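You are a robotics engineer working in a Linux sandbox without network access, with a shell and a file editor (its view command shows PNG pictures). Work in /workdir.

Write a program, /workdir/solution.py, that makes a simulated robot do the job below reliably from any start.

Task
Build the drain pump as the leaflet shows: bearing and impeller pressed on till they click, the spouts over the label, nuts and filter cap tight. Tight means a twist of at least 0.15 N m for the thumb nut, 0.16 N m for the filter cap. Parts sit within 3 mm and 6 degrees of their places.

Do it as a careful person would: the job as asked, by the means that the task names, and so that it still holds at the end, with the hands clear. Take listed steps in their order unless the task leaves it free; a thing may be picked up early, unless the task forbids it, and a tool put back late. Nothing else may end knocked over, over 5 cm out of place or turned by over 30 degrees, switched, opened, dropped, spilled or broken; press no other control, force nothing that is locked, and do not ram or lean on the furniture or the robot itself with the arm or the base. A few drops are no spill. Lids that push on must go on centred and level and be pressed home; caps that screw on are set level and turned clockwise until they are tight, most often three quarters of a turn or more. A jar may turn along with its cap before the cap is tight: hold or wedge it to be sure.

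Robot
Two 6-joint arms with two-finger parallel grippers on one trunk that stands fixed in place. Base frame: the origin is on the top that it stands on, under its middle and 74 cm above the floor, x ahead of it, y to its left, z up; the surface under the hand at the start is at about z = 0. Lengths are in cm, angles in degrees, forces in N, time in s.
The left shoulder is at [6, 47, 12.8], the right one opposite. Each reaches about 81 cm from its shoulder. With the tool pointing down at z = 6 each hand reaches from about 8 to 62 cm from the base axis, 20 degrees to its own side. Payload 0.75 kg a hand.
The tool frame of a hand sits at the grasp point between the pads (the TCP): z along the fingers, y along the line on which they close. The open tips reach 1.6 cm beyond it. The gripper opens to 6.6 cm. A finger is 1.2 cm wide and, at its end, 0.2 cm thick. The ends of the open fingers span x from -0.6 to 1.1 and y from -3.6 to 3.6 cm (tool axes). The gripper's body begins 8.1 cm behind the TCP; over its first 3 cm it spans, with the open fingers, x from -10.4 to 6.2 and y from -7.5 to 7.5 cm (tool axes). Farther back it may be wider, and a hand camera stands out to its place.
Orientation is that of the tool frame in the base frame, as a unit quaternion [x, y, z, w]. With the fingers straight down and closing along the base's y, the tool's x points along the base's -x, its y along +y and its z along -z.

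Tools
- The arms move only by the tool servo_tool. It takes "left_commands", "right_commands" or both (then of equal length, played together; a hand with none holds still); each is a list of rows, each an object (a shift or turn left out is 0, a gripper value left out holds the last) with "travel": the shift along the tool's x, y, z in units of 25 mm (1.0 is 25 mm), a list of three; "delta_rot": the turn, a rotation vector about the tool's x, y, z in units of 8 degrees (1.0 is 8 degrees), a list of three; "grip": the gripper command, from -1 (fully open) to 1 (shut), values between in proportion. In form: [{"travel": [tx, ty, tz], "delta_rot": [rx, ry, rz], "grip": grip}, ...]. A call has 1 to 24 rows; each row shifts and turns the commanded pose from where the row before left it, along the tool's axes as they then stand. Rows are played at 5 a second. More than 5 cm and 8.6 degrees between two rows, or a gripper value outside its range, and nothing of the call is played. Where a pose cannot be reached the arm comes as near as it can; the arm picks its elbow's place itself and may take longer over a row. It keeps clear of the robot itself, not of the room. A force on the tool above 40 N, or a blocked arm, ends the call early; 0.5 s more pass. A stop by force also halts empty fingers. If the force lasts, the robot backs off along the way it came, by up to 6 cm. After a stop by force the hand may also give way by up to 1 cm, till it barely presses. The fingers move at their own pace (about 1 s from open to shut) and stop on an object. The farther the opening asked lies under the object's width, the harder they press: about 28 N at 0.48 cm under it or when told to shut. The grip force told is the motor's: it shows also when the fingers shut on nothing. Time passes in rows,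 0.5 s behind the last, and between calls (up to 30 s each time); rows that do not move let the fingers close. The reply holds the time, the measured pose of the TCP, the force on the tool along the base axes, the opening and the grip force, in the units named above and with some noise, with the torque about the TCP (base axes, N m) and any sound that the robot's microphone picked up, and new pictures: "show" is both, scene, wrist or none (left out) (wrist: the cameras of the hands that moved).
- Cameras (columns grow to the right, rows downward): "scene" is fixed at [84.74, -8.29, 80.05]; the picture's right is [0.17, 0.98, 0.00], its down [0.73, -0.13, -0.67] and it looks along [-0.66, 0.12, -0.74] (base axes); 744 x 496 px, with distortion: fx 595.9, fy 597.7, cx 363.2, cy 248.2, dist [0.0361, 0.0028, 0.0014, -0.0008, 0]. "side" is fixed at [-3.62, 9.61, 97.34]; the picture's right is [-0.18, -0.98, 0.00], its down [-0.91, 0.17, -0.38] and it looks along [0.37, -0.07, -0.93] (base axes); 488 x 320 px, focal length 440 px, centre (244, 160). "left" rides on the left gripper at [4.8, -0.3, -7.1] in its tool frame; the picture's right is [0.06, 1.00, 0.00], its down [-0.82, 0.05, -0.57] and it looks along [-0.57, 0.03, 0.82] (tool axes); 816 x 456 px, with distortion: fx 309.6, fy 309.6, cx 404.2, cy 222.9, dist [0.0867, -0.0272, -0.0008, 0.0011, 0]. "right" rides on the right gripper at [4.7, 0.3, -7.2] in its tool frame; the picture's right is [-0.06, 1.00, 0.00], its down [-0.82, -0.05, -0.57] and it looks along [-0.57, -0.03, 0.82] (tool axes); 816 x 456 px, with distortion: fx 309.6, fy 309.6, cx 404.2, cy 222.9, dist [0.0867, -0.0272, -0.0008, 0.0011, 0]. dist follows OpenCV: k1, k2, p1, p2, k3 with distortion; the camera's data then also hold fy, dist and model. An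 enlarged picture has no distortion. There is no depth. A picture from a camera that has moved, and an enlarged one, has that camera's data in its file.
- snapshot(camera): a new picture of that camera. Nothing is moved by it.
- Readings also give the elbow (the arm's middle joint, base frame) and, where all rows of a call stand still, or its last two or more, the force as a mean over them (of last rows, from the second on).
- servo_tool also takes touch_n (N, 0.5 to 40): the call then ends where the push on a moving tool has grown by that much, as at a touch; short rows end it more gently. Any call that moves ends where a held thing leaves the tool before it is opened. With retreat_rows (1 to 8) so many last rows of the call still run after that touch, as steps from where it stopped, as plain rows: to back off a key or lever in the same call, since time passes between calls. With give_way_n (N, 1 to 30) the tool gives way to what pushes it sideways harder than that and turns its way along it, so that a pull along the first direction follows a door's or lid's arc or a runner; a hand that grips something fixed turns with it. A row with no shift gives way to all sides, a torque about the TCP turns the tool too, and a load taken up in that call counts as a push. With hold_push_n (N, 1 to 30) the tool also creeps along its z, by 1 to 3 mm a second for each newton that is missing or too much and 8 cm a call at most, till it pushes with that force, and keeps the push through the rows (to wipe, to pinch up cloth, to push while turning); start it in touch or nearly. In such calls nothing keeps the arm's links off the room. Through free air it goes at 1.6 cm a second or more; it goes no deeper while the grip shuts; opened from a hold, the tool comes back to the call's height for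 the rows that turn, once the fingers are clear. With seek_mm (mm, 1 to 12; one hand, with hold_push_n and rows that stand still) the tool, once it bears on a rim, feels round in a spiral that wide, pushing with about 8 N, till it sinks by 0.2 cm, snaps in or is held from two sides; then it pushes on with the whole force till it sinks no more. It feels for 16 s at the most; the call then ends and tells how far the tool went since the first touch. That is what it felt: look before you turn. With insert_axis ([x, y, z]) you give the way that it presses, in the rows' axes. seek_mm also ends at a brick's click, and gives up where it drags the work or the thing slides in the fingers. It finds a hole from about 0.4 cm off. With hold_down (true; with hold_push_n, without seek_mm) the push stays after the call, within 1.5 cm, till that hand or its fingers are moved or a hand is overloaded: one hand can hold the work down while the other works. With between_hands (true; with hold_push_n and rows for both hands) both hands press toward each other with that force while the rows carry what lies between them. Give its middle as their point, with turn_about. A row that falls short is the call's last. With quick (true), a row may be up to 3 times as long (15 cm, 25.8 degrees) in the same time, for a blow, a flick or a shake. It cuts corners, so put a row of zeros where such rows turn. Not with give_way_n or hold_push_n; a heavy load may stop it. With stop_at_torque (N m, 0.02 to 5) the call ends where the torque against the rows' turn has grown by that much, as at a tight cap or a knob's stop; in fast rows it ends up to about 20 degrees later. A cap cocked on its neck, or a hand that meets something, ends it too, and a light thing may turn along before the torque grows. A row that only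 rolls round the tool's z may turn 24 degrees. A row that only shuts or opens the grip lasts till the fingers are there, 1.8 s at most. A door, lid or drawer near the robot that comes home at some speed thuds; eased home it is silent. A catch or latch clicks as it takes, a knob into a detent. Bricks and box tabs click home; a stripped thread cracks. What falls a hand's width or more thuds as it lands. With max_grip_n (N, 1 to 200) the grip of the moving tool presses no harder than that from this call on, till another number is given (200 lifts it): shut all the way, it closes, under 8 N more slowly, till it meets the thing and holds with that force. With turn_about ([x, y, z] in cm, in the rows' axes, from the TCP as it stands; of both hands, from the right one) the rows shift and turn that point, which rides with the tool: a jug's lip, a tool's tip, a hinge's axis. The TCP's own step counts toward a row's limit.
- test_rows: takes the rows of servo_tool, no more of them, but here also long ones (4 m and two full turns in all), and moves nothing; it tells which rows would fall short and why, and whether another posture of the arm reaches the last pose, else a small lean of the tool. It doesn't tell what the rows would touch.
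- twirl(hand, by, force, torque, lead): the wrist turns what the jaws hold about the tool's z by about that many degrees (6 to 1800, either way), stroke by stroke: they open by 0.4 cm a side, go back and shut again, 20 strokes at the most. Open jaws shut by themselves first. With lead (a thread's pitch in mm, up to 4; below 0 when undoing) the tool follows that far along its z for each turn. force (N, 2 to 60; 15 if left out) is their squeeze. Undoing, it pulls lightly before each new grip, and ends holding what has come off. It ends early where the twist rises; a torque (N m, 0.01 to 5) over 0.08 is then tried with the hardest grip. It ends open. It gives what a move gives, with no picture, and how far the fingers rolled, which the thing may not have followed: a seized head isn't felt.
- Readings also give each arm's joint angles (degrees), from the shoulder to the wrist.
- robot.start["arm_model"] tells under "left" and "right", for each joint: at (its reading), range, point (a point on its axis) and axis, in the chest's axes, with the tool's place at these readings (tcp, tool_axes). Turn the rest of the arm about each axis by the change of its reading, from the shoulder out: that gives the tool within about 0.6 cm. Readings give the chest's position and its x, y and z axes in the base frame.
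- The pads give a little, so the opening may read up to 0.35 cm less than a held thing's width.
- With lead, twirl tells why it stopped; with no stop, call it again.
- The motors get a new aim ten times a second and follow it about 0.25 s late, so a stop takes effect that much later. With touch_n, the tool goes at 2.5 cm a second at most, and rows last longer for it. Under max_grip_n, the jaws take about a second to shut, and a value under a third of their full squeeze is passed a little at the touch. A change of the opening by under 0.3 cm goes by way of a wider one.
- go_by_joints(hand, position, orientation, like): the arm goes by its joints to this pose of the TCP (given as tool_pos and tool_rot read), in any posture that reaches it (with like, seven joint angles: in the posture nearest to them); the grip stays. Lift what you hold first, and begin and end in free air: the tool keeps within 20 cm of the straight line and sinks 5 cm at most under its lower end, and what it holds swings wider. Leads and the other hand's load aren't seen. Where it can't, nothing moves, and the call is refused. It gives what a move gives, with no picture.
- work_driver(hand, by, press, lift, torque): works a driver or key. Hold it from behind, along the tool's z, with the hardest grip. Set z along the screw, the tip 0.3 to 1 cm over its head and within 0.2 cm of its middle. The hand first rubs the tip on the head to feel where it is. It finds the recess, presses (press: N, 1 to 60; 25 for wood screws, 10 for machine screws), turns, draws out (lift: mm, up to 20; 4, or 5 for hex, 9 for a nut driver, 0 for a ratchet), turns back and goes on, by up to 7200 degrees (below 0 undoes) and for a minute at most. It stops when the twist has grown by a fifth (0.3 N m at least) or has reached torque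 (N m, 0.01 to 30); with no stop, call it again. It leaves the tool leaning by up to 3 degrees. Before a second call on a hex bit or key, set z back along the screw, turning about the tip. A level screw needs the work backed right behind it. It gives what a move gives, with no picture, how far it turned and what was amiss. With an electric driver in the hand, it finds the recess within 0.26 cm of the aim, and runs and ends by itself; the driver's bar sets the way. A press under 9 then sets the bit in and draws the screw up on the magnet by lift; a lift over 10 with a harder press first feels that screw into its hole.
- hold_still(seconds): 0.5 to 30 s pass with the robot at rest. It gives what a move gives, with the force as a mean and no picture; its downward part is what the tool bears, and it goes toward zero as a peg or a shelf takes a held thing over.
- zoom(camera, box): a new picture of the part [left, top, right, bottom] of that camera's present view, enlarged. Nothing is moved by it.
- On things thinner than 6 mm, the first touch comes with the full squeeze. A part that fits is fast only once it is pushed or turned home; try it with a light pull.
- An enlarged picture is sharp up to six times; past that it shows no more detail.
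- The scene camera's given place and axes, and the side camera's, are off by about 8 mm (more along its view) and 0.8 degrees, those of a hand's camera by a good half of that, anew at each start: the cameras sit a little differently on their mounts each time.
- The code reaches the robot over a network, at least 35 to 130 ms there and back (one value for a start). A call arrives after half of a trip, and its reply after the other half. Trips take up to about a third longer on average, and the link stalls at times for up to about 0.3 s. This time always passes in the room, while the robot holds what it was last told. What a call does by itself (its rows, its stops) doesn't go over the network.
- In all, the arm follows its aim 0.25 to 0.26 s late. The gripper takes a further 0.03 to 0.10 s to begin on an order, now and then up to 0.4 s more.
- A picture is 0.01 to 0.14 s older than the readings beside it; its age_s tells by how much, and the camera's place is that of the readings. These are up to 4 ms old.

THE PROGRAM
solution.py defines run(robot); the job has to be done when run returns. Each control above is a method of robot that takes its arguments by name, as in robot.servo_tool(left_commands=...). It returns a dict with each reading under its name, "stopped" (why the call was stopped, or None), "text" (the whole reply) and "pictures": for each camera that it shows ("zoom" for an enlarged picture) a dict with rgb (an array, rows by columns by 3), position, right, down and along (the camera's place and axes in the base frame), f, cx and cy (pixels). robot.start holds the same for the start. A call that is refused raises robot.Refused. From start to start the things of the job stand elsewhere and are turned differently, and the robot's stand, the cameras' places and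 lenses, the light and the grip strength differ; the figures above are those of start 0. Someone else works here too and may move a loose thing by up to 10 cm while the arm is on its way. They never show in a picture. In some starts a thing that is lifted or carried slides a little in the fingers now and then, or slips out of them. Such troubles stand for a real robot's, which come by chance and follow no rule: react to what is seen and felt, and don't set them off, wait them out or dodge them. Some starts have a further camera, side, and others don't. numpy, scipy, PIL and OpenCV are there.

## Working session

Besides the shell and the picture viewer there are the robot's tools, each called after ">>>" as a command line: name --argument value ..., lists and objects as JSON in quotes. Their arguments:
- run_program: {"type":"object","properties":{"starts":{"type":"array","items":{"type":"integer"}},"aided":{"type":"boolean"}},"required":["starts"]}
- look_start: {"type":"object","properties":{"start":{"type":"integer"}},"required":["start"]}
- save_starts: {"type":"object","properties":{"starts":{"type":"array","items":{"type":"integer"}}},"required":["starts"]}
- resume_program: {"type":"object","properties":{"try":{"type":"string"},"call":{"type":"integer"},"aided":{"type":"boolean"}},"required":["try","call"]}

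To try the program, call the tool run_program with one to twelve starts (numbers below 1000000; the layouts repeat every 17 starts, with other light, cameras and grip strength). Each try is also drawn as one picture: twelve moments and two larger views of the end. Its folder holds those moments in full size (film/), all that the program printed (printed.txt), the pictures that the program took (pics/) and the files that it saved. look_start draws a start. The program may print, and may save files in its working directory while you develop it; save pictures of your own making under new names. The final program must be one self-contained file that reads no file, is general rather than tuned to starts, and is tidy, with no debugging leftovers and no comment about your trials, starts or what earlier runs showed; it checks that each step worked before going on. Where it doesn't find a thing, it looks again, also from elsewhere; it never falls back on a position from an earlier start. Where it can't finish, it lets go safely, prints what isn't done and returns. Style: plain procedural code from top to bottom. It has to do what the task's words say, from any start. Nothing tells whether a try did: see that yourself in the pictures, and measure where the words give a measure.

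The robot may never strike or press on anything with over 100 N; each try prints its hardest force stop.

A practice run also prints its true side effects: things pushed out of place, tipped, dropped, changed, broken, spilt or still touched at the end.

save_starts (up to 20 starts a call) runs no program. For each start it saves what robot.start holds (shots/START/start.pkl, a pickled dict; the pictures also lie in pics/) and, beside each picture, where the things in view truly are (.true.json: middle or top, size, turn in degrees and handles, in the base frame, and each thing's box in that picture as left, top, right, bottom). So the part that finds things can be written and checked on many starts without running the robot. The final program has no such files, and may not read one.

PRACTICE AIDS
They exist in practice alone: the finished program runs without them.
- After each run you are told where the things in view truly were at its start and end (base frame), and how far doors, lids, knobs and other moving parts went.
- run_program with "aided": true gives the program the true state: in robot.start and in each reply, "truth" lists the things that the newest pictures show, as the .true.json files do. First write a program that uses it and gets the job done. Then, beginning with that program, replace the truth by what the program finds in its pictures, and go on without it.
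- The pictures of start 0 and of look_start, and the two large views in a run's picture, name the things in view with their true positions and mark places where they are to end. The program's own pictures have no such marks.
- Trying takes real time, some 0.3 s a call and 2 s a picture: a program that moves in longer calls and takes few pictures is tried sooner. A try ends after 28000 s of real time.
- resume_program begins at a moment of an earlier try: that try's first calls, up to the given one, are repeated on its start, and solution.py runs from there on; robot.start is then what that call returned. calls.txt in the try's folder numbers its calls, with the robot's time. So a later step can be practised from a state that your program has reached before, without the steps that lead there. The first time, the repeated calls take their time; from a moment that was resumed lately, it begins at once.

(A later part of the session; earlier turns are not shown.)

```bash
cd /workdir && cat src/d_fit.py src/e_arm.py
```

```text
# ---------------------------------------------------------------- fitting models to pictures

def camera_pose(picture):
    pose = shift(*picture['position'])
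    pose[:3, :3] = Rotation.from_matrix(np.c_[picture['right'], picture['down'], picture['along']]).as_matrix()
    return pose


def make_lens(picture):
    """A camera's data."""
    return {'pose': camera_pose(picture), 'f': float(picture['f']), 'centre': np.array([picture['cx'], picture['cy']]) - 0.5,
            'size': np.array(np.shape(picture['rgb'])[1::-1]),
            'bulge': np.zeros(5) if picture.get('dist') is None else np.asarray(picture['dist'], float)}


def make_view(picture):
    """An undistorted picture with its camera's data and the level of its grain."""
    image, lens = np.asarray(picture['rgb'], np.float32), make_lens(picture)
    if lens['bulge'].any():
        matrix = np.array([[lens['f'], 0, lens['centre'][0]], [0, lens['f'], lens['centre'][1]], [0, 0, 1]])
        image = cv2.undistort(image, matrix, lens['bulge'])
    soft = cv2.GaussianBlur(image, (0, 0), 1.0)
    grain = np.percentile(np.linalg.norm(soft[:, 2:] - soft[:, :-2], axis=2)[::3, ::3], 50) / 2
    return lens | {'image': image, 'grain': max(grain, 0.3), 'fields': {}, 'screens': []}


def project(view, points):
    local = apply(inverse(view['pose']), points)
    return view['centre'] + view['f'] * local[..., :2] / np.maximum(local[..., 2:], 0.1)


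def in_view(view, points, margin=0):
    pixels = project(view, points)
    return ((pixels >= margin) & (pixels <= view['size'] - 1 - margin)).all(axis=-1)


def sight_line(view, pixel):
    return view['pose'][:3, :3] @ unit(np.r_[(np.asarray(pixel) - view['centre']) / view['f'], 1])


def at_height(view, pixel, height):
    eye, ray = view['pose'][:3, 3], sight_line(view, pixel)
    return eye + ray * (height - eye[2]) / min(ray[2], -1e-3)


def edge_pixels(view, pose, points, tangents):
    """Pixels and unit normals of edge points."""
    pixels = project(view, apply(pose, points))
    along = unit(project(view, apply(pose, points + 0.01 * tangents)) - pixels)
    return pixels, np.c_[-along[:, 1], along[:, 0]]


def sample(image, pixels):
    pixels = pixels.astype(np.float32)
    return cv2.remap(image, pixels[..., 0], pixels[..., 1], cv2.INTER_LINEAR, borderMode=cv2.BORDER_REPLICATE)


def edges_across(view, pixels, normals, reach):
    """Offsets along the normals and weights of the clearest edges within reach of each pixel."""
    offsets = np.arange(-reach - 3, reach + 4)
    line = pixels[:, None] + offsets[None, :, None] * normals[:, None]
    side = np.c_[normals[:, 1], -normals[:, 0]][:, None]
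    strips = [sample(view['image'], line + k * side) for k in (-3, -1.5, 0, 1.5, 3)]
    across = np.linalg.norm(gaussian_filter1d(sum(strips) / 5, 1.0, axis=1, order=1), axis=2)
    along = np.linalg.norm(gaussian_filter1d((strips[3] + strips[4] - strips[0] - strips[1]) / 9, 1.0, axis=1), axis=2)
    left, mid, right = across[:, 2:-4], across[:, 3:-3], across[:, 4:-2]
    clear = np.maximum(mid - 1.5 * along[:, 3:-3] - 0.6 * view['grain'], 0) * ((mid > left) & (mid >= right))
    best = np.argsort(-clear, axis=1)[:, :5]
    left, mid, right, clear = (np.take_along_axis(v, best, axis=1) for v in (left, mid, right, clear))
    places = best - reach + np.clip(0.5 * (left - right) / np.minimum(left - 2 * mid + right, -1e-6), -0.5, 0.5)
    return places, clear / (clear + 1.2 * view['grain'])


def edge_jacobian(view, pose, points, normals):
    """How far each edge point moves along its normal (pixels) for a step of the pose."""
    world = apply(pose, points)
    local = apply(inverse(view['pose']), world)
    slope = np.c_[normals, -(normals * local[:, :2]).sum(axis=1) / local[:, 2]] * view['f'] / local[:, 2:]
    slope = slope @ view['pose'][:3, :3].T
    return np.c_[slope, np.cross(world - pose[:3, 3], slope)]


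def refine(model, pose, prior, covariance, view, screens=(), reaches=(12, 6, 3)):
    """Pulls the model's edges onto those of the picture; gives the pose, its information matrix and the share matched."""
    stiffness = np.linalg.inv(covariance)
    fit = {'pose': pose, 'information': np.zeros((6, 6)), 'score': 0.0, 'count': 0}
    for reach in reaches:
        points, tangents = visible_edges(model, pose, view, [*view['screens'], *screens])
        if len(points) < 12:
            return fit
        pixels, normals = edge_pixels(view, pose, points, tangents)
        places, weights = edges_across(view, pixels, normals, reach)
        jacobian = edge_jacobian(view, pose, points, normals)
        away, step = step_between(prior, pose), np.zeros(6)
        for sigma in np.geomspace(reach / 2.2, max(reach / 8, 0.7), 12):
            misses = places - (jacobian @ step)[:, None]
            pull = weights * np.exp(-0.5 * (misses / sigma) ** 2)
            total = pull.sum(axis=1)
            trust = total / (total + 0.15) * min(1.0, 60 / len(points)) / sigma ** 2
            information = jacobian.T @ (jacobian * trust[:, None])
            wanted = (pull * places).sum(axis=1) / (total + 1e-9)
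            step = np.linalg.solve(information + stiffness, jacobian.T @ (trust * wanted) - stiffness @ away)
        pose = nudged(pose, step)
        matched = (weights * np.exp(-0.5 * ((places - (jacobian @ step)[:, None]) / 1.2) ** 2)).max(axis=1)
        fit = {'pose': pose, 'information': information, 'score': matched.mean(), 'count': len(points)}
    return fit


def edge_field(view, scale):
    """Edge directions (as doubled angles) of the reduced picture, each with a strength between 0 and 1."""
    if scale not in view['fields']:
        image = cv2.resize(view['image'], None, fx=1 / scale, fy=1 / scale, interpolation=cv2.INTER_AREA)
        image = cv2.GaussianBlur(image, (0, 0), 0.8)
        gx, gy = (cv2.Scharr(image, cv2.CV_32F, *order) / 32 for order in ((1, 0), (0, 1)))
        power = (gx * gx + gy * gy).sum(axis=2)
        floor = (2.2 * view['grain'] / scale ** 0.5) ** 2 + (0.025 * image.mean(axis=2)) ** 2
        weight = 1 / (power + floor + 0.5 * cv2.GaussianBlur(power, (0, 0), 2.5))
        view['fields'][scale] = np.dstack([(gx * gx - gy * gy).sum(axis=2) * weight,
                                           2 * (gx * gy).sum(axis=2) * weight]).astype(np.float32)
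    return view['fields'][scale]


def direction_maps(view, scale):
    """For each of twelve directions, how well the edge at each pixel of the reduced picture agrees with it."""
    if ('maps', scale) not in view['fields']:
        field = edge_field(view, scale)
        strength = np.linalg.norm(field, axis=2)
        maps = []
        for angle in np.arange(12) * np.pi / 6:
            agreement = np.maximum(field @ np.float32([np.cos(angle), np.sin(angle)]), 0) / (strength + 1e-6)
            maps.append(cv2.GaussianBlur(strength * (agreement ** 4 - 0.15), (0, 0), 0.7))
        view['fields']['maps', scale] = np.stack(maps)
    return view['fields']['maps', scale]


def slide_scores(view, pixels, normals, scale, low, high):
    """How well the edge points match when slid by each offset from low to high (pixels of the reduced picture)."""
    maps = direction_maps(view, scale)
    cells = np.round((pixels + 0.5) / scale - 0.5).astype(int)
    bins = np.round(np.arctan2(normals[:, 1], normals[:, 0]) * 12 / np.pi).astype(int) % 12
    entries = np.unique(np.c_[cells, bins], axis=0)
    entries = entries[np.linspace(0, len(entries) - 1, min(len(entries), 300)).astype(int)]
    scores = np.zeros((high[1] - low[1] + 1, high[0] - low[0] + 1), np.float32)
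    for x, y, direction in entries:
        x0, y0 = max(x + low[0], 0), max(y + low[1], 0)
        patch = maps[direction, y0:max(y + high[1] + 1, 0), x0:max(x + high[0] + 1, 0)]
        scores[y0 - y - low[1]:, x0 - x - low[0]:][:patch.shape[0], :patch.shape[1]] += patch
    return scores / max(len(entries), 1)


def peaks(scores, count, apart):
    """The best local maxima as (value, (column, row))."""
    rows, columns = np.nonzero(scores >= cv2.dilate(scores, np.ones((2 * apart + 1,) * 2, np.uint8)))
    order = np.argsort(-scores[rows, columns])[:count]
    return [(float(scores[rows[k], columns[k]]), np.array([columns[k], rows[k]])) for k in order]


def middle_of(model):
    return (model['points'].min(axis=0) + model['points'].max(axis=0)) * (0, 0, 0.5)


def matches(model, guesses, covariance, view, slack, screens=(), keep=4, least=0.0):
    """Fits of the model from the guessed poses that match best when slid across the picture by up to slack (cm)."""
    eye, middle = view['pose'][:3, 3], middle_of(model)
    per_cm = view['f'] / np.linalg.norm(apply(guesses[0], middle) - eye)
    scale = int(np.clip(round(per_cm * np.ptp(model['points'], axis=0)[:2].mean() ** 0.5 / (32 if slack < 4 else 20)), 1, 8))
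    reach = int(np.ceil(slack * per_cm / scale))
    found = []
    for guess in guesses:
        screening = [*view['screens'], *screens] if slack < 1 else screens if slack < 4 else ()
        points, tangents = visible_edges(model, guess, view, screening, -reach * scale // 2)
        if len(points) < 12:
            continue
        scores = slide_scores(view, *edge_pixels(view, guess, points, tangents), scale, (-reach, -reach), (reach, reach))
        found += [(value, guess, (cell - reach) * scale) for value, cell in peaks(scores, 3, 3) if value > least]
    fits = []
    for value, guess, offset in sorted(found, key=lambda entry: -entry[0])[:keep]:
        centre = apply(guess, middle)
        sideways = cross_matrix(sight_line(view, project(view, centre) + offset))
        gain = covariance[:3, :3] @ sideways.T @ np.linalg.pinv(sideways @ covariance[:3, :3] @ sideways.T, 1e-6)
        pose = shift(*gain @ sideways @ (eye - centre)) @ guess
        fits.append(refine(model, pose, pose, covariance, view, screens, (2 * scale + 4, scale + 4, 4, 3)))
    return sorted(fits, key=lambda fit: -fit['score'] * fit['count'] / (fit['count'] + 30))


def search(model, guesses, covariance, view, slack, screens=(), keep=4):
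    """The best fit of the model from the guessed poses."""
    nothing = {'pose': guesses[0], 'information': np.zeros((6, 6)), 'score': 0.0, 'count': 0}
    return (matches(model, guesses, covariance, view, slack, screens, keep) + [nothing])[0]


def has_colour(kind, pose, view):
    """Whether the picture has a part's colour inside its outline."""
    eye, pixels = view['pose'][:3, 3], project(view, apply(pose, MODELS[kind]['points']))
    grid = np.stack(np.meshgrid(*np.linspace(pixels.min(axis=0), pixels.max(axis=0), 24).T), axis=2)
    far = apply(view['pose'], 200 * np.dstack([(grid - view['centre']) / view['f'], np.ones((24, 24))]).reshape(-1, 3))
    inside = hides(MODELS[kind], apply(inverse(pose), eye), apply(inverse(pose), far)) & in_view(view, far)
    for screen, place in view['screens']:
        inside &= ~hides(screen, apply(inverse(place), eye), apply(inverse(place), far))
    if not inside.any():
        return False
    red, green, blue = np.log(np.median(sample(view['image'], grid).reshape(-1, 3)[inside], axis=0) + 4)
    return all(low < value < high for value, (low, high) in zip((red - green, blue - green), COLOURS.get(kind, GREY)))


# ---------------------------------------------------------------- the arms

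UPPER_ARM, ELBOW_KINK, FOREARM, HAND_LENGTH = 30.585, 11.227, 30.0, 19.97
JOINT_LOW = np.array([-170, -98, 24, -85, 12, -166])
JOINT_HIGH = np.array([170, 66, 172, 85, 122, 166])
STICKING = np.array([0.3, 0.55, 0.33, 0.12, 0.05, 0.25])
DOWN = np.diag([-1.0, 1.0, -1.0, 1.0])


def call(job, tool, **arguments):
    """Calls a tool of the robot and keeps its readings and the sounds heard."""
    reply = getattr(job['robot'], tool)(**arguments)
    job['readings'].update({key: value for key, value in reply.items() if key != 'pictures'})
    job['heard'] += [word.strip(',;') for line in reply['text'].splitlines() if line.startswith('heard') for word in line.split()]
    return reply


def reading(arm, name):
    return arm['job']['readings'][f"{arm['name']}_{name}"]


def read_pose(arm):
    pose = shift(*reading(arm, 'tool_pos'))
    pose[:3, :3] = Rotation.from_quat(reading(arm, 'tool_rot')).as_matrix()
    return pose


def make_arm(job, name):
    """An arm's state; 'errors' holds its six joint offsets and the six errors of its camera's mount."""
    start = job['robot'].start
    picture = start['pictures'].get(name) or call(job, 'snapshot', camera=name)['pictures'][name]
    links = start['arm_model'][name]
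    arm = {'job': job, 'name': name, 'sense': np.sign(links['axis'][0][2]), 'errors': np.zeros(12), 'lag': np.zeros(6),
           'shoulder': np.add(start['chest position'], links['point'][1]), 'held': None, 'hold': None,
           'lens': make_lens(picture)}
    arm['mount'] = inverse(read_pose(arm)) @ camera_pose(picture)
    return arm


def chain(arm, joints):
    """The tool's pose at these joint angles, and a point on and the direction of each joint's axis."""
    sense = arm['sense']
    links = [('z', sense, 0, 0), ('y', 1, ELBOW_KINK, UPPER_ARM), ('y', 1, -ELBOW_KINK, FOREARM),
             ('z', sense, 0, 0), ('y', 1, 0, 0), ('z', sense, 0, HAND_LENGTH)]
    pose, axes = shift(*arm['shoulder']), []
    for (axis, sign, zero, length), angle in zip(links, joints):
        axes.append((pose[:3, 3], sign * pose[:3, 'xyz'.index(axis)]))
        pose = pose @ turn(axis, sign * angle + zero) @ shift(z=length)
    return pose, axes


def solve_joints(arm, pose):
    """The joint angles for a pose; beyond its reach the arm is left straight."""
    wrist = pose[:3, 3] - HAND_LENGTH * pose[:3, 2] - arm['shoulder']
    bend = np.arccos(np.clip((wrist @ wrist - UPPER_ARM ** 2 - FOREARM ** 2) / (2 * UPPER_ARM * FOREARM), -1, 1))
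    lean = (np.arctan2(np.hypot(*wrist[:2]), wrist[2])
            - np.arctan2(FOREARM * np.sin(bend), UPPER_ARM + FOREARM * np.cos(bend)))
    rest = (turn('z', heading(wrist)) @ turn('y', np.degrees(lean + bend)))[:3, :3].T @ pose[:3, :3]
    return np.array([arm['sense'] * heading(wrist), np.degrees(lean) - ELBOW_KINK, np.degrees(bend) + ELBOW_KINK,
                     arm['sense'] * heading(rest[:, 2]), np.degrees(np.arccos(np.clip(rest[2, 2], -1, 1))),
                     arm['sense'] * heading([-rest[2, 0], rest[2, 1]])])


def joints_of(arm):
    """The true joint angles: the readings with the calibrated offsets."""
    return solve_joints(arm, read_pose(arm)) + arm['errors'][:6]


def tool_pose(arm):
    return chain(arm, joints_of(arm))[0]


def reaches(arm, pose):
    true = solve_joints(arm, pose)
    read = true - arm['errors'][:6]
    return bool(true[2] >= JOINT_LOW[2] and np.all(read >= JOINT_LOW) and np.all(read <= JOINT_HIGH))


def grip_for(gap):
    return float(np.clip(1 - gap / 3.3, -1, 1))


def servo(arm, rows, **options):
    return call(arm['job'], 'servo_tool', **{arm['name'] + '_commands': rows}, **options)


def play(arm, aims, gap=None, rest=0, **options):
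    """Plays the steps between successive joint aims as rows; gives the last reply."""
    poses = [chain(arm, aim - arm['errors'][:6])[0] for aim in aims]
    rows = []
    for before, after in zip(poses, poses[1:]):
        step = step_between(np.eye(4), inverse(before) @ after)
        pieces = int(max(np.linalg.norm(step[:3]) / 4.9, np.degrees(np.linalg.norm(step[3:])) / 8.5)) + 1
        rows += [{'travel': (step[:3] / pieces / 2.5).tolist(), 'delta_rot': (np.degrees(step[3:]) / pieces / 8).tolist()}
                 for _ in range(pieces)]
    rows += [{} for _ in range(rest)]
    if gap is not None:
        rows[0]['grip'] = grip_for(gap)
    for first in range(0, len(rows), 24):
        reply = servo(arm, rows[first:first + 24], **options)
        if reply['stopped']:
            break
    return reply


def drive(arm, path, pressing=False, **options):
    """Moves through the joint angles, aiming past each by what the joint's friction holds back."""
    last, lag = joints_of(arm), arm['lag']
    aims = [last + lag]
    for joints in path:
        lag = np.clip(lag + 12 * (joints - last), -STICKING, STICKING)
        aims.append(joints + lag)
        last = joints
    reply = play(arm, aims, **options)
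    arm['lag'] = 0 * lag if reply['stopped'] else aims[-1] - joints_of(arm) if pressing else lag
    return reply


def path_through(arm, poses, pace, joints):
    """Joint angles along straight lines through the poses, at most pace (cm) apart and slowing toward each."""
    path = []
    for pose in poses:
        start, goal = chain(arm, joints)[0], solve_joints(arm, pose)
        swing = max(np.abs(goal - joints).max(), np.degrees(np.linalg.norm(step_between(start, pose)[3:])))
        count = int(np.ceil(max(np.linalg.norm(pose[:3, 3] - start[:3, 3]) / pace, swing / 7.5, 1)))
        for share in np.r_[np.arange(1, count), count - 0.3, count] / count:
            between = chain(arm, joints + share * (goal - joints))[0]
            between[:3, 3] = start[:3, 3] + share * (pose[:3, 3] - start[:3, 3])
            straight, rounded = solve_joints(arm, between), joints + share * (goal - joints)
            path.append(straight if reaches(arm, between) and np.abs(straight - rounded).max() < 40 else rounded)
        joints = goal
    return path


def move(arm, *poses, pace=3.0, **options):
    return drive(arm, path_through(arm, poses, pace, joints_of(arm)), **options)


def settle(arm, pose, within=0.3, tries=3):
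    """Repeats a move in free air until the soft joints have come near enough."""
    for _ in range(tries):
        miss = step_between(tool_pose(arm), pose)
        if np.linalg.norm(miss[:3]) < within and np.degrees(np.linalg.norm(miss[3:])) < 3 * within:
            return
        drive(arm, [solve_joints(arm, pose)], rest=1)


def lowered(arm, joints, point, height):
    """The joint angles after the shoulder alone has brought a point of the tool to a height."""
    joints = joints.copy()
    for _ in range(3):
        pose, axes = chain(arm, joints)
        place = apply(pose, point)
        joints[1] += np.degrees((height - place[2]) / np.cross(axes[1][1], place - axes[1][0])[2])
    return joints


def trim(arm, point, target, within, tries=4):
    """Turns waist and elbow, the finest joints, until lowering the shoulder would land a point of the tool on the target."""
    for attempt in range(tries + 1):
        joints = joints_of(arm)
        landings = [apply(chain(arm, lowered(arm, joints + change, point, target[2]))[0], point)[:2]
                    for change in (np.zeros(6), np.eye(6)[0], np.eye(6)[2])]
        miss = target[:2] - landings[0]
        if np.linalg.norm(miss) < within * (1 + attempt / 6) or attempt == tries:
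            return np.linalg.norm(miss)
        slopes = np.c_[landings[1] - landings[0], landings[2] - landings[0]]
        change = np.linalg.solve(slopes, miss)
        change[np.abs(change) * np.linalg.norm(slopes, axis=0) < 0.6 * within] = 0
        joints[[0, 2]] += np.clip(0.85 * change, -2, 2)
        drive(arm, [joints], rest=1)


def slacken(arm):
    """Aims the joints at where they stand, so that the hand doesn't creep on when it is shaken."""
    play(arm, [joints_of(arm) + arm['lag'], joints_of(arm)])
    arm['lag'] = np.zeros(6)


def set_gap(arm, gap):
    """Opens or shuts the fingers; gives the opening that they came to."""
    servo(arm, [{'grip': grip_for(gap)}], max_grip_n=200)
    return reading(arm, 'finger_gap')
```

```bash
cd /workdir && cat src/f_see.py src/g_room.py src/h_find.py
```

```text
# ---------------------------------------------------------------- measuring parts and calibrating the arms on them

BOARD_TOP = 0.9
BOARD_EDGE = 21.0
ARM_ERRORS = np.r_[1.5, 0.7, 0.7, 3.5, 2.5, 3.0, [0.5] * 3, np.radians([0.45] * 3)]


def eye_of(arm, read_joints):
    """The camera's true pose, and the twist (point, turn, shift) that each of the arm's errors gives it."""
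    tool, axes = chain(arm, read_joints + arm['errors'][:6])
    eye = tool @ nudged(arm['mount'], arm['errors'][6:])
    twists = [(point, np.radians(axis), np.zeros(3)) for point, axis in axes]
    twists += [(eye[:3, 3], np.zeros(3), axis) for axis in tool[:3, :3].T]
    twists += [(eye[:3, 3], axis, np.zeros(3)) for axis in tool[:3, :3].T]
    return tool, eye, np.array(twists)


def error_slopes(twists, place):
    """How a thing seen at this place moves with each of the arm's errors."""
    return np.c_[np.cross(twists[:, 1], place - twists[:, 0]) + twists[:, 2], twists[:, 1]].T


def move_mark(part, pose, doubt):
    """Starts a new landmark for a part that has been found, or may have moved, within doubt (cm) of a pose."""
    level = part['kind'] != 'ring' and pose[0, 3] > BOARD_EDGE and tilt(pose) < 8 and pose[2, 3] < BOARD_TOP + 2
    part['mark'], part['seat'] = {'kind': part['kind'], 'pose': pose, 'doubt': doubt, 'level': level, 'column': None}, None


def lose(part, place):
    """Forgets where a part is, but for a place at which to begin the search."""
    part['mark'], part['seat'], part['hint'] = None, None, place[:2]


def located(part):
    return (part if part['seat'] is None else part['job']['motor'])['mark'] is not None


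def pose_of(part):
    return part['mark']['pose'] if part['seat'] is None else pose_of(part['job']['motor']) @ part['seat']


def points_of(part):
    return apply(pose_of(part), part['model']['points'][::3])


def distance(a, b):
    """The distance of two poses along the board."""
    return np.linalg.norm(a[:2, 3] - b[:2, 3])


def adjust(job):
    """Finds the arms' errors and the landmarks' poses that agree best with all sightings."""
    arms, marks = job['arms'], job['marks']
    size = 24 + 6 * len(marks)
    for round_ in range(5):
        normal, pull = np.zeros((size, size)), np.zeros(size)
        terms = [(np.arange(12) + 12 * k, np.eye(12), arm['errors'], np.diag(ARM_ERRORS ** -2.0), np.inf)
                 for k, arm in enumerate(arms)]
        for mark in marks:
            pose, columns = mark['pose'], np.arange(6) + mark['column']
            terms.append((columns, np.eye(6), np.zeros(6), np.linalg.inv(spread(30, 30, 60, 60)), np.inf))
            if mark['level']:
                miss = np.r_[pose[2, 3] - BOARD_TOP, np.cross(UP, pose[:3, 2])[:2]]
                terms.append((columns[2:5], np.eye(3), miss, np.diag([300.0, 1e5, 1e5]), 4.0 if round_ else 400.0))
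        for arm, joints, mark, seen, information in job['sightings']:
            tool, eye, twists = eye_of(arm, joints)
            slopes, axes = error_slopes(twists, (eye @ seen)[:3, 3]), np.kron(np.eye(2), eye[:3, :3])
            columns = np.arange(12) + 12 * (arm is arms[1])
            if mark is None:
                columns, slopes, miss = columns[6:], slopes[:, 6:], step_between(tool, eye @ seen)
            else:
                columns, slopes = np.r_[columns, np.arange(6) + mark['column']], np.c_[slopes, -np.eye(6)]
                miss = step_between(mark['pose'], eye @ seen)
            terms.append((columns, slopes, miss, axes @ information @ axes.T, 12.0 if round_ else 1000.0))
        for columns, slopes, miss, information, tolerance in terms:
            weighted = slopes.T @ information / (1 + miss @ information @ miss / tolerance)
            normal[np.ix_(columns, columns)] += weighted @ slopes
            pull[columns] -= weighted @ miss
        step = np.linalg.solve(normal, pull)
        for k, arm in enumerate(arms):
            arm['errors'] = arm['errors'] + step[12 * k:12 * k + 12]
        for mark in marks:
            mark['pose'] = nudged(mark['pose'], step[mark['column']:mark['column'] + 6])
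    job['covariance'] = np.linalg.inv(normal)


def note_sighting(arm, view, mark, fit):
    """Adds a fit of a landmark (or, with no mark, of the arm's own fingers) to the sightings."""
    job = arm['job']
    if mark is not None and mark['column'] is None:
        mark['column'], mark['pose'] = 24 + 6 * len(job['marks']), fit['pose']
        job['marks'].append(mark)
    ray = fit['pose'][:3, 3] - view['pose'][:3, 3]
    large = mark is None or mark['kind'] in ('motor', 'housing')
    noise = spread(0.03, 0.03, 0.25, 0.2) if large else spread(0.04, 0.04, 1, 1)
    noise[:3, :3] += (0.006 if large else 0.015) ** 2 * np.outer(ray, ray)
    information = np.linalg.inv(np.linalg.inv(fit['information'] + 1e-3 * np.eye(6)) + noise)
    axes = np.kron(np.eye(2), view['pose'][:3, :3])
    job['sightings'].append((arm, view['joints'], mark, inverse(view['pose']) @ fit['pose'], axes.T @ information @ axes))
    adjust(job)


def doubt_about(arm, mark):
    """Covariance of where the arm's camera will find a landmark."""
    job = arm['job']
    slopes = error_slopes(eye_of(arm, joints_of(arm) - arm['errors'][:6])[2], mark['pose'][:3, 3])
    columns = np.arange(12) + 12 * (arm is job['arms'][1])
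    own = spread(0.15, 0.15, 0.7, 0.7)
    if mark['column'] is None:
        own = spread(mark['doubt'], 0.15 if mark['level'] else 0.5, 0.7 if mark['level'] else 8, 5)
    else:
        columns, slopes = np.r_[columns, np.arange(6) + mark['column']], np.c_[slopes, -np.eye(6)]
    return own + slopes @ job['covariance'][np.ix_(columns, columns)] @ slopes.T


def hand_view(arm, picture):
    """A picture of the hand's camera, with the calibrated pose of the camera and the fingers as a screen."""
    view = make_view(picture)
    view['joints'] = solve_joints(arm, view['pose'] @ inverse(arm['mount']))
    view['tool'], view['pose'], _ = eye_of(arm, view['joints'])
    view['screens'] = [(finger_screen(reading(arm, 'finger_gap')), view['tool'])]
    return view


def zoom_on(job, camera, lens, points, margin):
    """An enlarged picture of the points with a margin (cm) round them."""
    plain = (np.clip(project(lens, points), 0, lens['size']) - lens['centre']) / lens['f']
    squares = (plain ** 2).sum(axis=1, keepdims=True)
    pixels = lens['centre'] + lens['f'] * plain * (1 + lens['bulge'][0] * squares + lens['bulge'][1] * squares ** 2)
    border = margin * lens['f'] / np.linalg.norm(points.mean(axis=0) - lens['pose'][:3, 3])
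    low, high = np.maximum(pixels.min(axis=0) - border, 0), np.minimum(pixels.max(axis=0) + border, lens['size'])
    half = lens['size'] * np.clip(((high - low) / lens['size']).max(), 1 / 5, 0.9) / 2
    middle = np.clip((low + high) / 2, half, lens['size'] - half)
    frame = [int(round(value)) for value in (*(middle - half), *(middle + half))]
    return call(job, 'zoom', camera=camera, box=frame)['pictures']['zoom']


def hand_lens(arm, tool):
    """The hand camera's data with the tool at a pose."""
    return arm['lens'] | {'pose': tool @ nudged(arm['mount'], arm['errors'][6:])}


def close_up(arm, points, margin):
    return hand_view(arm, zoom_on(arm['job'], arm['name'], hand_lens(arm, tool_pose(arm)), points, margin))


def calibrate_fingers(arm):
    """Finds the camera's place on the hand from where it shows the fingers."""
    for gap in (2.4, 5.5):
        model = finger_outline(set_gap(arm, gap))
        view = close_up(arm, apply(tool_pose(arm), [TIP + (0, 3.6, 0), TIP - (0, 3.6, 0)]), 1.8)
        view['screens'] = []
        fit = search(model, [view['tool'] @ shift(z=z) for z in (0, -0.6, 0.6)], spread(0.6, 0.6, 0.6, 0.6), view, 1.6)
        trace('fingers', view, [(model, fit['pose'])], fit)  # DEV
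        if fit['score'] > 0.6:
            note_sighting(arm, view, None, fit)


def resting_parts(job):
    return [part for part in job['parts'] if located(part) and all(arm['held'] is not part for arm in job['arms'])]


def screens_near(job, part):
    """The models and poses of the other things that may hide some of a part."""
    screens = [(arm['held']['model'], tool_pose(arm) @ arm['hold']) for arm in job['arms'] if arm['held']]
    return screens + [(other['model'], pose_of(other)) for other in resting_parts(job)
                      if other is not part and distance(pose_of(other), pose_of(part)) < 14]


def nearest_twin(kind, pose, reference):
    """Of the poses in which a part looks the same, the one turned least from the reference."""
    angle = heading(pose[:3, :3].T @ reference[:3, 0])
    return pose @ turn('z', angle - (wrapped(angle, SYMMETRY[kind]) if SYMMETRY[kind] else 0))


def leaning(model, pose, angle):
    """A pose of a model, and the same leant about its middle in six directions."""
    middle = shift(*middle_of(model))
    return [pose] + [pose @ middle @ turn('z', way) @ turn('y', angle) @ turn('z', -way) @ inverse(middle)
                     for way in range(0, 360, 60)]


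def look(arm, part, least=0.42):
    """Measures a part from where the hand stands; tells whether it was found near where it was expected."""
    kind, mark, model = part['kind'], part['mark'], part['model']
    covariance, screens = doubt_about(arm, mark), screens_near(arm['job'], part)
    slack = float(np.clip(2.8 * np.sqrt(np.linalg.eigvalsh(covariance[:3, :3])[-1]), 0.6, 8))
    unsure = np.degrees(np.sqrt(covariance[3, 3] + covariance[4, 4])) > 3
    spins = [0]
    if mark['column'] is None and SYMMETRY[kind] and mark['doubt'] > 0.5:
        spins = np.arange(-15, 15.1, 5 / mark['doubt']) * mark['doubt'] if SYMMETRY[kind] == 360 else range(0, SYMMETRY[kind], 10)
    guesses = [mark['pose'] @ turn('z', spin) for spin in spins] + (leaning(model, mark['pose'], 7) if unsure else [])
    view = close_up(arm, points_of(part), 0.7 * slack + 0.3)
    fits = [fit for fit in matches(model, guesses, covariance, view, slack, screens)
            if slack < 2.5 or has_colour(kind, fit['pose'], view)]
    if fits and (slack > 2.5 or unsure):
        trace('rough ' + kind, view, [(model, fits[0]['pose'])], fits[0], mark['pose'])  # DEV
        view = close_up(arm, apply(fits[0]['pose'], model['points']), 0.8)
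        fits = matches(model, leaning(model, fits[0]['pose'], 4)[:7 if unsure else 1], covariance, view, 0.8, screens)
    trace(kind, view, [(model, fit['pose']) for fit in fits[:1]], *((fits[0], mark['pose']) if fits else ()))  # DEV
    if not fits or fits[0]['score'] < least or fits[0]['count'] < 60:
        return False
    fit = fits[0] | {'pose': nearest_twin(kind, fits[0]['pose'], mark['pose'])}
    if mark['column'] is not None and distance(fit['pose'], mark['pose']) > slack:
        move_mark(part, fit['pose'], 0.3)
    note_sighting(arm, view, part['mark'], fit)
    return True


def look_afresh(arm, part, doubts=(0.3, 2.0)):
    """Measures a part that may have shifted, ever more widely; a part that isn't there counts as lost."""
    for doubt in doubts:
        move_mark(part, pose_of(part), doubt)
        if look(arm, part):
            return True
    lose(part, pose_of(part)[:3, 3])
    return False


def look_at_held(arm):
    """Measures how the part sits in the fingers; tells whether it was found there."""
    model = arm['held']['model']
    view = close_up(arm, apply(tool_pose(arm) @ arm['hold'], model['points']), 0.7)
    for slack, angles in ((0.5, (0, -5, 5)), (0.95, range(-24, 25, 6))):
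        guesses = [view['tool'] @ shift(*TIP) @ turn('y', angle) @ shift(*-TIP) @ arm['hold'] for angle in angles]
        fit = search(model, guesses, spread(0.3, 0.3, 4, 4), view, slack)
        trace('held ' + arm['held']['kind'], view, [(model, fit['pose'])], fit, view['tool'] @ arm['hold'])  # DEV
        if fit['score'] > 0.4 and fit['count'] > 40:
            arm['hold'] = inverse(view['tool']) @ fit['pose']
            return True
    return False


def look_at_fitted(arm, part, doubt=0.08):
    """Measures a part on the pump near its seat; gives its pose in the seat's frame, or None."""
    kind, model = part['kind'], part['model']
    expected, screens = pose_of(part), screens_near(arm['job'], part)
    view = close_up(arm, apply(expected, model['points']), 1.6)
    spins = range(0, SYMMETRY[kind], 15) if 0 < SYMMETRY[kind] < 360 else [0]
    near = [expected @ shift(z=rise) @ turn('z', spin) for rise in (0, 0.6, 1.4) for spin in spins]
    far = [pose for rise in (0.3, 1.6, 4) for spin in spins
           for pose in leaning(model, expected @ shift(z=rise) @ turn('z', spin), 8)]
    for guesses, covariance, slack in ((near, spread(doubt, 0.6, 2, 6), 0.7), (far, spread(0.3, 0.8, 6, 6), 0.95)):
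        fit = search(model, guesses, covariance, view, slack, screens)
        trace('fitted ' + kind, view, [(model, fit['pose'])], fit, expected)  # DEV
        if fit['score'] > 0.45 and fit['count'] > 25:
            return inverse(expected) @ fit['pose']
    return None


# ---------------------------------------------------------------- keeping clear of things

TRUNK = np.array([(5.5 * np.cos(a), 5.5 * np.sin(a), z) for a in np.radians(np.arange(-90, 91, 15)) for z in range(0, 46, 2)])
LEAFLET_FOOT, LEAFLET_FACE = np.array([48.0, 0.0, BOARD_TOP]), unit([-1, 0, 0.73])
HAND_BODY = [box((2, 6.8), (-2, 2), (-10, -5.8)), box((-4, 3.2), (-8, 8), (-10.8, -7.4)),
             box((-11, -3), (-2.8, 2.8), (-14.2, -8.6)), box((-4.6, 4.6), (-4.6, 4.6), (-25, -10))]


def hand_blocks(gap, model=None, hold=None):
    """Convex blocks round the hand and the part that it holds, in the tool frame."""
    blocks = HAND_BODY + [block(finger_corners(gap, side, 0) + finger_corners(gap, side, 6.3)) for side in (-1, 1)]
    blocks.append(box((-2.9, 2.4), (-gap / 2 - 3.2, gap / 2 + 3.2), (-8, -4.5)))
    if model is not None:
        blocks.append(box(*np.c_[model['points'].min(axis=0), model['points'].max(axis=0)], hold))
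    return blocks


def obstacles(job, *spared):
    """Points on the trunk and on all resting parts but the spared ones."""
    parts = [part for part in resting_parts(job) if all(part is not other for other in spared)]
    return np.vstack([TRUNK] + [points_of(part) for part in parts])


def clearance(blocks, pose, points):
    """About how far the blocks stay from the points and from the leaflet."""
    local = apply(inverse(pose), points[np.linalg.norm(points - pose[:3, 3], axis=1) < 28])
    corners = apply(pose, np.vstack([piece['corners'] for piece in blocks]))
    return min(((corners - LEAFLET_FOOT) @ LEAFLET_FACE).min() + 1.0,
               *((local @ piece['planes'][:, :3].T + piece['planes'][:, 3]).max(axis=1).min(initial=9) for piece in blocks))


def lowest(blocks, pose):
    return apply(pose, np.vstack([piece['corners'] for piece in blocks]))[:, 2].min()


def strain(arm, pose, blocks, points, floor=BOARD_TOP):
    """How awkward a pose of the tool is; infinite where it can't be taken."""
    if not reaches(arm, pose) or lowest(blocks, pose) < floor - 0.25:
        return np.inf
    room, joints = clearance(blocks, pose, points), solve_joints(arm, pose)
    if room < 0.05:
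        return np.inf
    return (1 / min(room + 0.3, 2.0) + (joints[5] / 150) ** 2 + (joints[3] / 70) ** 2 + (max(45 - joints[2], 0) / 15) ** 2
            + (max(30 - joints[4], 0) / 15) ** 2)


def within_reach(arm, pose):
    """The pose drawn toward the middle of the arm's range until the arm reaches it."""
    outward = (pose[:3, 3] - arm['shoulder']) * (1, 1, 0)
    for distance in np.arange(0, 16, 0.5) * np.sign(38 - np.linalg.norm(outward)):
        if reaches(arm, shift(*unit(outward) * distance) @ pose):
            return shift(*unit(outward) * distance) @ pose
    return pose


def travel(arm, goal, **options):
    """Goes up, across and down to a pose, as high as the things on the way call for."""
    start, points = tool_pose(arm), obstacles(arm['job'])
    gap = max(reading(arm, 'finger_gap'), options.get('gap', 0))
    blocks = hand_blocks(gap, arm['held'] and arm['held']['model'], arm['hold'])
    for height in np.arange(5, 27, 1.0):
        up, over = (within_reach(arm, shift(z=max(height - pose[2, 3], 0)) @ pose) for pose in (start, goal))
        crossing = [chain(arm, joints)[0] for joints in path_through(arm, [over], 1.5, solve_joints(arm, up))]
        wanted = min(1.2, *(clearance(blocks, pose, TRUNK) - 0.3 for pose in (up, over)))
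        if all(lowest(blocks, pose) > BOARD_TOP + 2.2 and clearance(blocks, pose, points) > wanted for pose in crossing):
            break
    stops = [pose for pose, end in ((up, start), (over, goal)) if np.linalg.norm(pose[:3, 3] - end[:3, 3]) > 0.3]
    return move(arm, *stops, within_reach(arm, goal), rest=1, **options)


def park(arm):
    """Takes the hand to its own side, clear of the work and of the other hand."""
    if abs(tool_pose(arm)[1, 3]) < 38 or tool_pose(arm)[2, 3] < 15:
        travel(arm, shift(32, np.copysign(44, arm['shoulder'][1]), 22) @ DOWN, pace=4.5)


def make_way(arm):
    for other in arm['job']['arms']:
        if other is not arm:
            park(other)


# ---------------------------------------------------------------- finding the parts

KIT = ('motor', 'housing', 'cap', 'ring', 'filter', 'impeller', 'bearing', 'collar', 'rotor', 'nut', 'nut', 'nut')
SURE = {'motor': 0.45, 'housing': 0.5, 'filter': 0.48, 'impeller': 0.48, 'nut': 0.62}


def stances(kind, place, tipped):
    """The poses in which a part may rest at a place: standing, or else leaning off the board's edge or fallen over."""
    spins = [turn('z', spin) for spin in range(0, SYMMETRY[kind] or 1, 6 if SYMMETRY[kind] == 360 else 15)]
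    if not tipped:
        return [shift(*place, BOARD_TOP + 0.7 * (kind == 'ring')) @ spin for spin in spins]
    if SYMMETRY[kind] == 360:
        return [shift(*place, 0.7) @ turn('y', -9) @ spin for spin in spins]
    turns = [turn('z', way) @ turn('y', angle) for angle, step in ((20, 45), (40, 30), (62, 24), (90, 20), (180, 360))
             for way in range(0, 360, step)]
    poses = [lean @ spin @ shift(*-middle_of(MODELS[kind])) for lean in turns for spin in spins[::3]]
    return [shift(*place, 0.5 - apply(pose, MODELS[kind]['points'])[:, 2].min()) @ pose for pose in poses]


def girth(part):
    return np.hypot(*part['model']['points'][:, :2].T).mean()


def plausible(part, fit, view):
    """Whether a fit lies on the board, has the part's colour and isn't where another part is."""
    middle = fit['pose'] @ shift(*middle_of(part['model']))
    bottom = apply(fit['pose'], part['model']['points'])[:, 2].min()
    return (7 < middle[0, 3] < 52 and abs(bottom - BOARD_TOP) < 2.2 and has_colour(part['kind'], fit['pose'], view)
            and all(distance(middle, pose_of(other)) > 0.9 * (girth(part) + girth(other)) for other in resting_parts(part['job'])))


def recognise(job, views, slack, doubt, tipped=False):
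    """Looks for the missing parts within slack (cm) of the places that the (view, place) pairs show."""
    for kind in dict.fromkeys(KIT):
        parts = [part for part in job['parts'] if part['kind'] == kind and part['mark'] is None and part['seat'] is None]
        if not parts or tipped and kind == 'collar':
            continue
        fits, covariance = [], spread(5, 0.5, 10, 10) if tipped else spread(5, 0.3, 2, 5)
        for view, place in views:
            found = matches(parts[0]['model'], stances(kind, place, tipped), covariance, view, slack, (), 3 + 3 * tipped, 0.08)
            fits += [(fit, view) for fit in found if fit['score'] > SURE.get(kind, 0.55) - 0.1 and fit['count'] > 100]
            if sum(fit['score'] > 0.65 and plausible(parts[0], fit, view) for fit, view in fits) > 9 * (kind == 'nut'):
                break
        for fit, view in sorted(fits, key=lambda entry: -entry[0]['score']):
            if parts and plausible(parts[0], fit, view):
                trace('found ' + kind, view, [(parts[0]['model'], fit['pose'])], fit)  # DEV
                move_mark(parts[0], fit['pose'], doubt)
                parts.pop(0)['checked'] = False


def patch_of_board(place, half, heights=(0, 7)):
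    return np.array([(place[0] + x, place[1] + y, z) for x in (-half, 0, half) for y in (-half, 0, half) for z in heights])


def scan_scene(job):
    """Looks for the missing parts in enlarged pictures of the fixed camera."""
    places = [(x, y) for y in (0, -20, 20, -40, 40) for x in (38, 18)]
    views = [(make_view(zoom_on(job, 'scene', job['scene'], patch_of_board(place, 10), 2)), place) for place in places]
    recognise(job, views, 12, 1.0)


def share_seen(arm, tool, points):
    """The share of the points that the hand's camera has in plain view from a pose of the tool."""
    lens = hand_lens(arm, tool)
    eye, middle = lens['pose'][:3, 3], shift(*points.mean(axis=0))
    screens = [(finger_screen(reading(arm, 'finger_gap') if arm['held'] else 6.6), tool)]
    screens += [(arm['held']['model'], tool @ arm['hold'])] if arm['held'] else []
    screens += [(part['model'], pose_of(part)) for part in resting_parts(arm['job'])
                if SYMMETRY[part['kind']] >= 180 and 2.5 < distance(pose_of(part), middle) < 14]
    seen = in_view(lens, points, 8) & (unit(eye - points)[:, 2] > 0.55)
    for screen, place in screens:
        seen &= ~hides(screen, apply(inverse(place), eye), apply(inverse(place), points))
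    return seen.mean()


def visit(job, points, arm=None):
    """Takes a hand to a new vantage from which its camera shows the points; gives that arm."""
    middle = points.mean(axis=0)
    arm = arm or min(job['arms'], key=lambda arm: np.linalg.norm(middle - arm['shoulder']) + 12 * bool(arm['held'])
                     + 0.2 * np.linalg.norm(middle - tool_pose(arm)[:3, 3]))
    make_way(arm)
    blocks, others, start = hand_blocks(6.6, arm['held'] and arm['held']['model'], arm['hold']), obstacles(job), tool_pose(arm)
    poses = [shift(*middle[:2], 17 + 0.3 * middle[2]) @ turn('z', way) @ shift(x=-back) @ DOWN
             for way in range(0, 360, 20) for back in (12, 7)]
    costs = [strain(arm, pose, blocks, others) + distance(pose, start) / 80 + 2 * (distance(pose, start) < 5) for pose in poses]
    best = min(np.argsort(costs)[:12], key=lambda k: costs[k] - 4 * share_seen(arm, poses[k], points))
    travel(arm, poses[best], **{} if arm['held'] else {'gap': 6.6})
    return arm


def check_finds(job):
    """Looks closely at each newly found part, and forgets those that prove to be something else."""
    for part in job['parts']:
        if located(part) and not part['checked'] and part['kind'] != 'collar':
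            arm = visit(job, points_of(part))
            for other in resting_parts(job):
                if other['seat'] is None and (other is part or share_seen(arm, tool_pose(arm), points_of(other)) > 0.85):
                    other['checked'] |= look(arm, other, SURE.get(other['kind'], 0.55))
            part['checked'] = part['checked'] or look(arm, part, SURE.get(part['kind'], 0.55))
            if not part['checked']:
                lose(part, pose_of(part)[:3, 3])


def find(job, wanted):
    """Searches the board for those of the wanted parts that are missing; tells whether all are located."""
    if not all(map(located, wanted)):
        scan_scene(job)
    check_finds(job)
    places = [np.array([x, y]) for x in (13, 23, 33, 43) for y in range(-45, 46, 10)]
    while places and not all(map(located, wanted)):
        hint = next(part['hint'] for part in wanted if not located(part))
        places.sort(key=lambda place: np.linalg.norm(place - hint))
        arm = visit(job, patch_of_board(places[0], 5, [2]))
        shown = [k == 0 or share_seen(arm, tool_pose(arm), patch_of_board(place, 5, [2])) > 0.85 for k, place in enumerate(places)]
        views = [(close_up(arm, patch_of_board(place, 5), 1.5), place) for place, show in zip(places, shown) if show]
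        for view, place in views: trace('cell %d %d' % tuple(place), view, [])  # DEV
        places = [place for place, show in zip(places, shown) if not show]
        for tipped in (False, True):
            recognise(job, views, 6.5, 0.4, tipped)
            for part in job['parts']:
                if located(part) and not part['checked']:
                    part['checked'] = look(arm, part, SURE.get(part['kind'], 0.55))
                    if not part['checked'] and not tipped and part['kind'] != 'collar':
                        lose(part, pose_of(part)[:3, 3])
        check_finds(job)
    return all(map(located, wanted))
```

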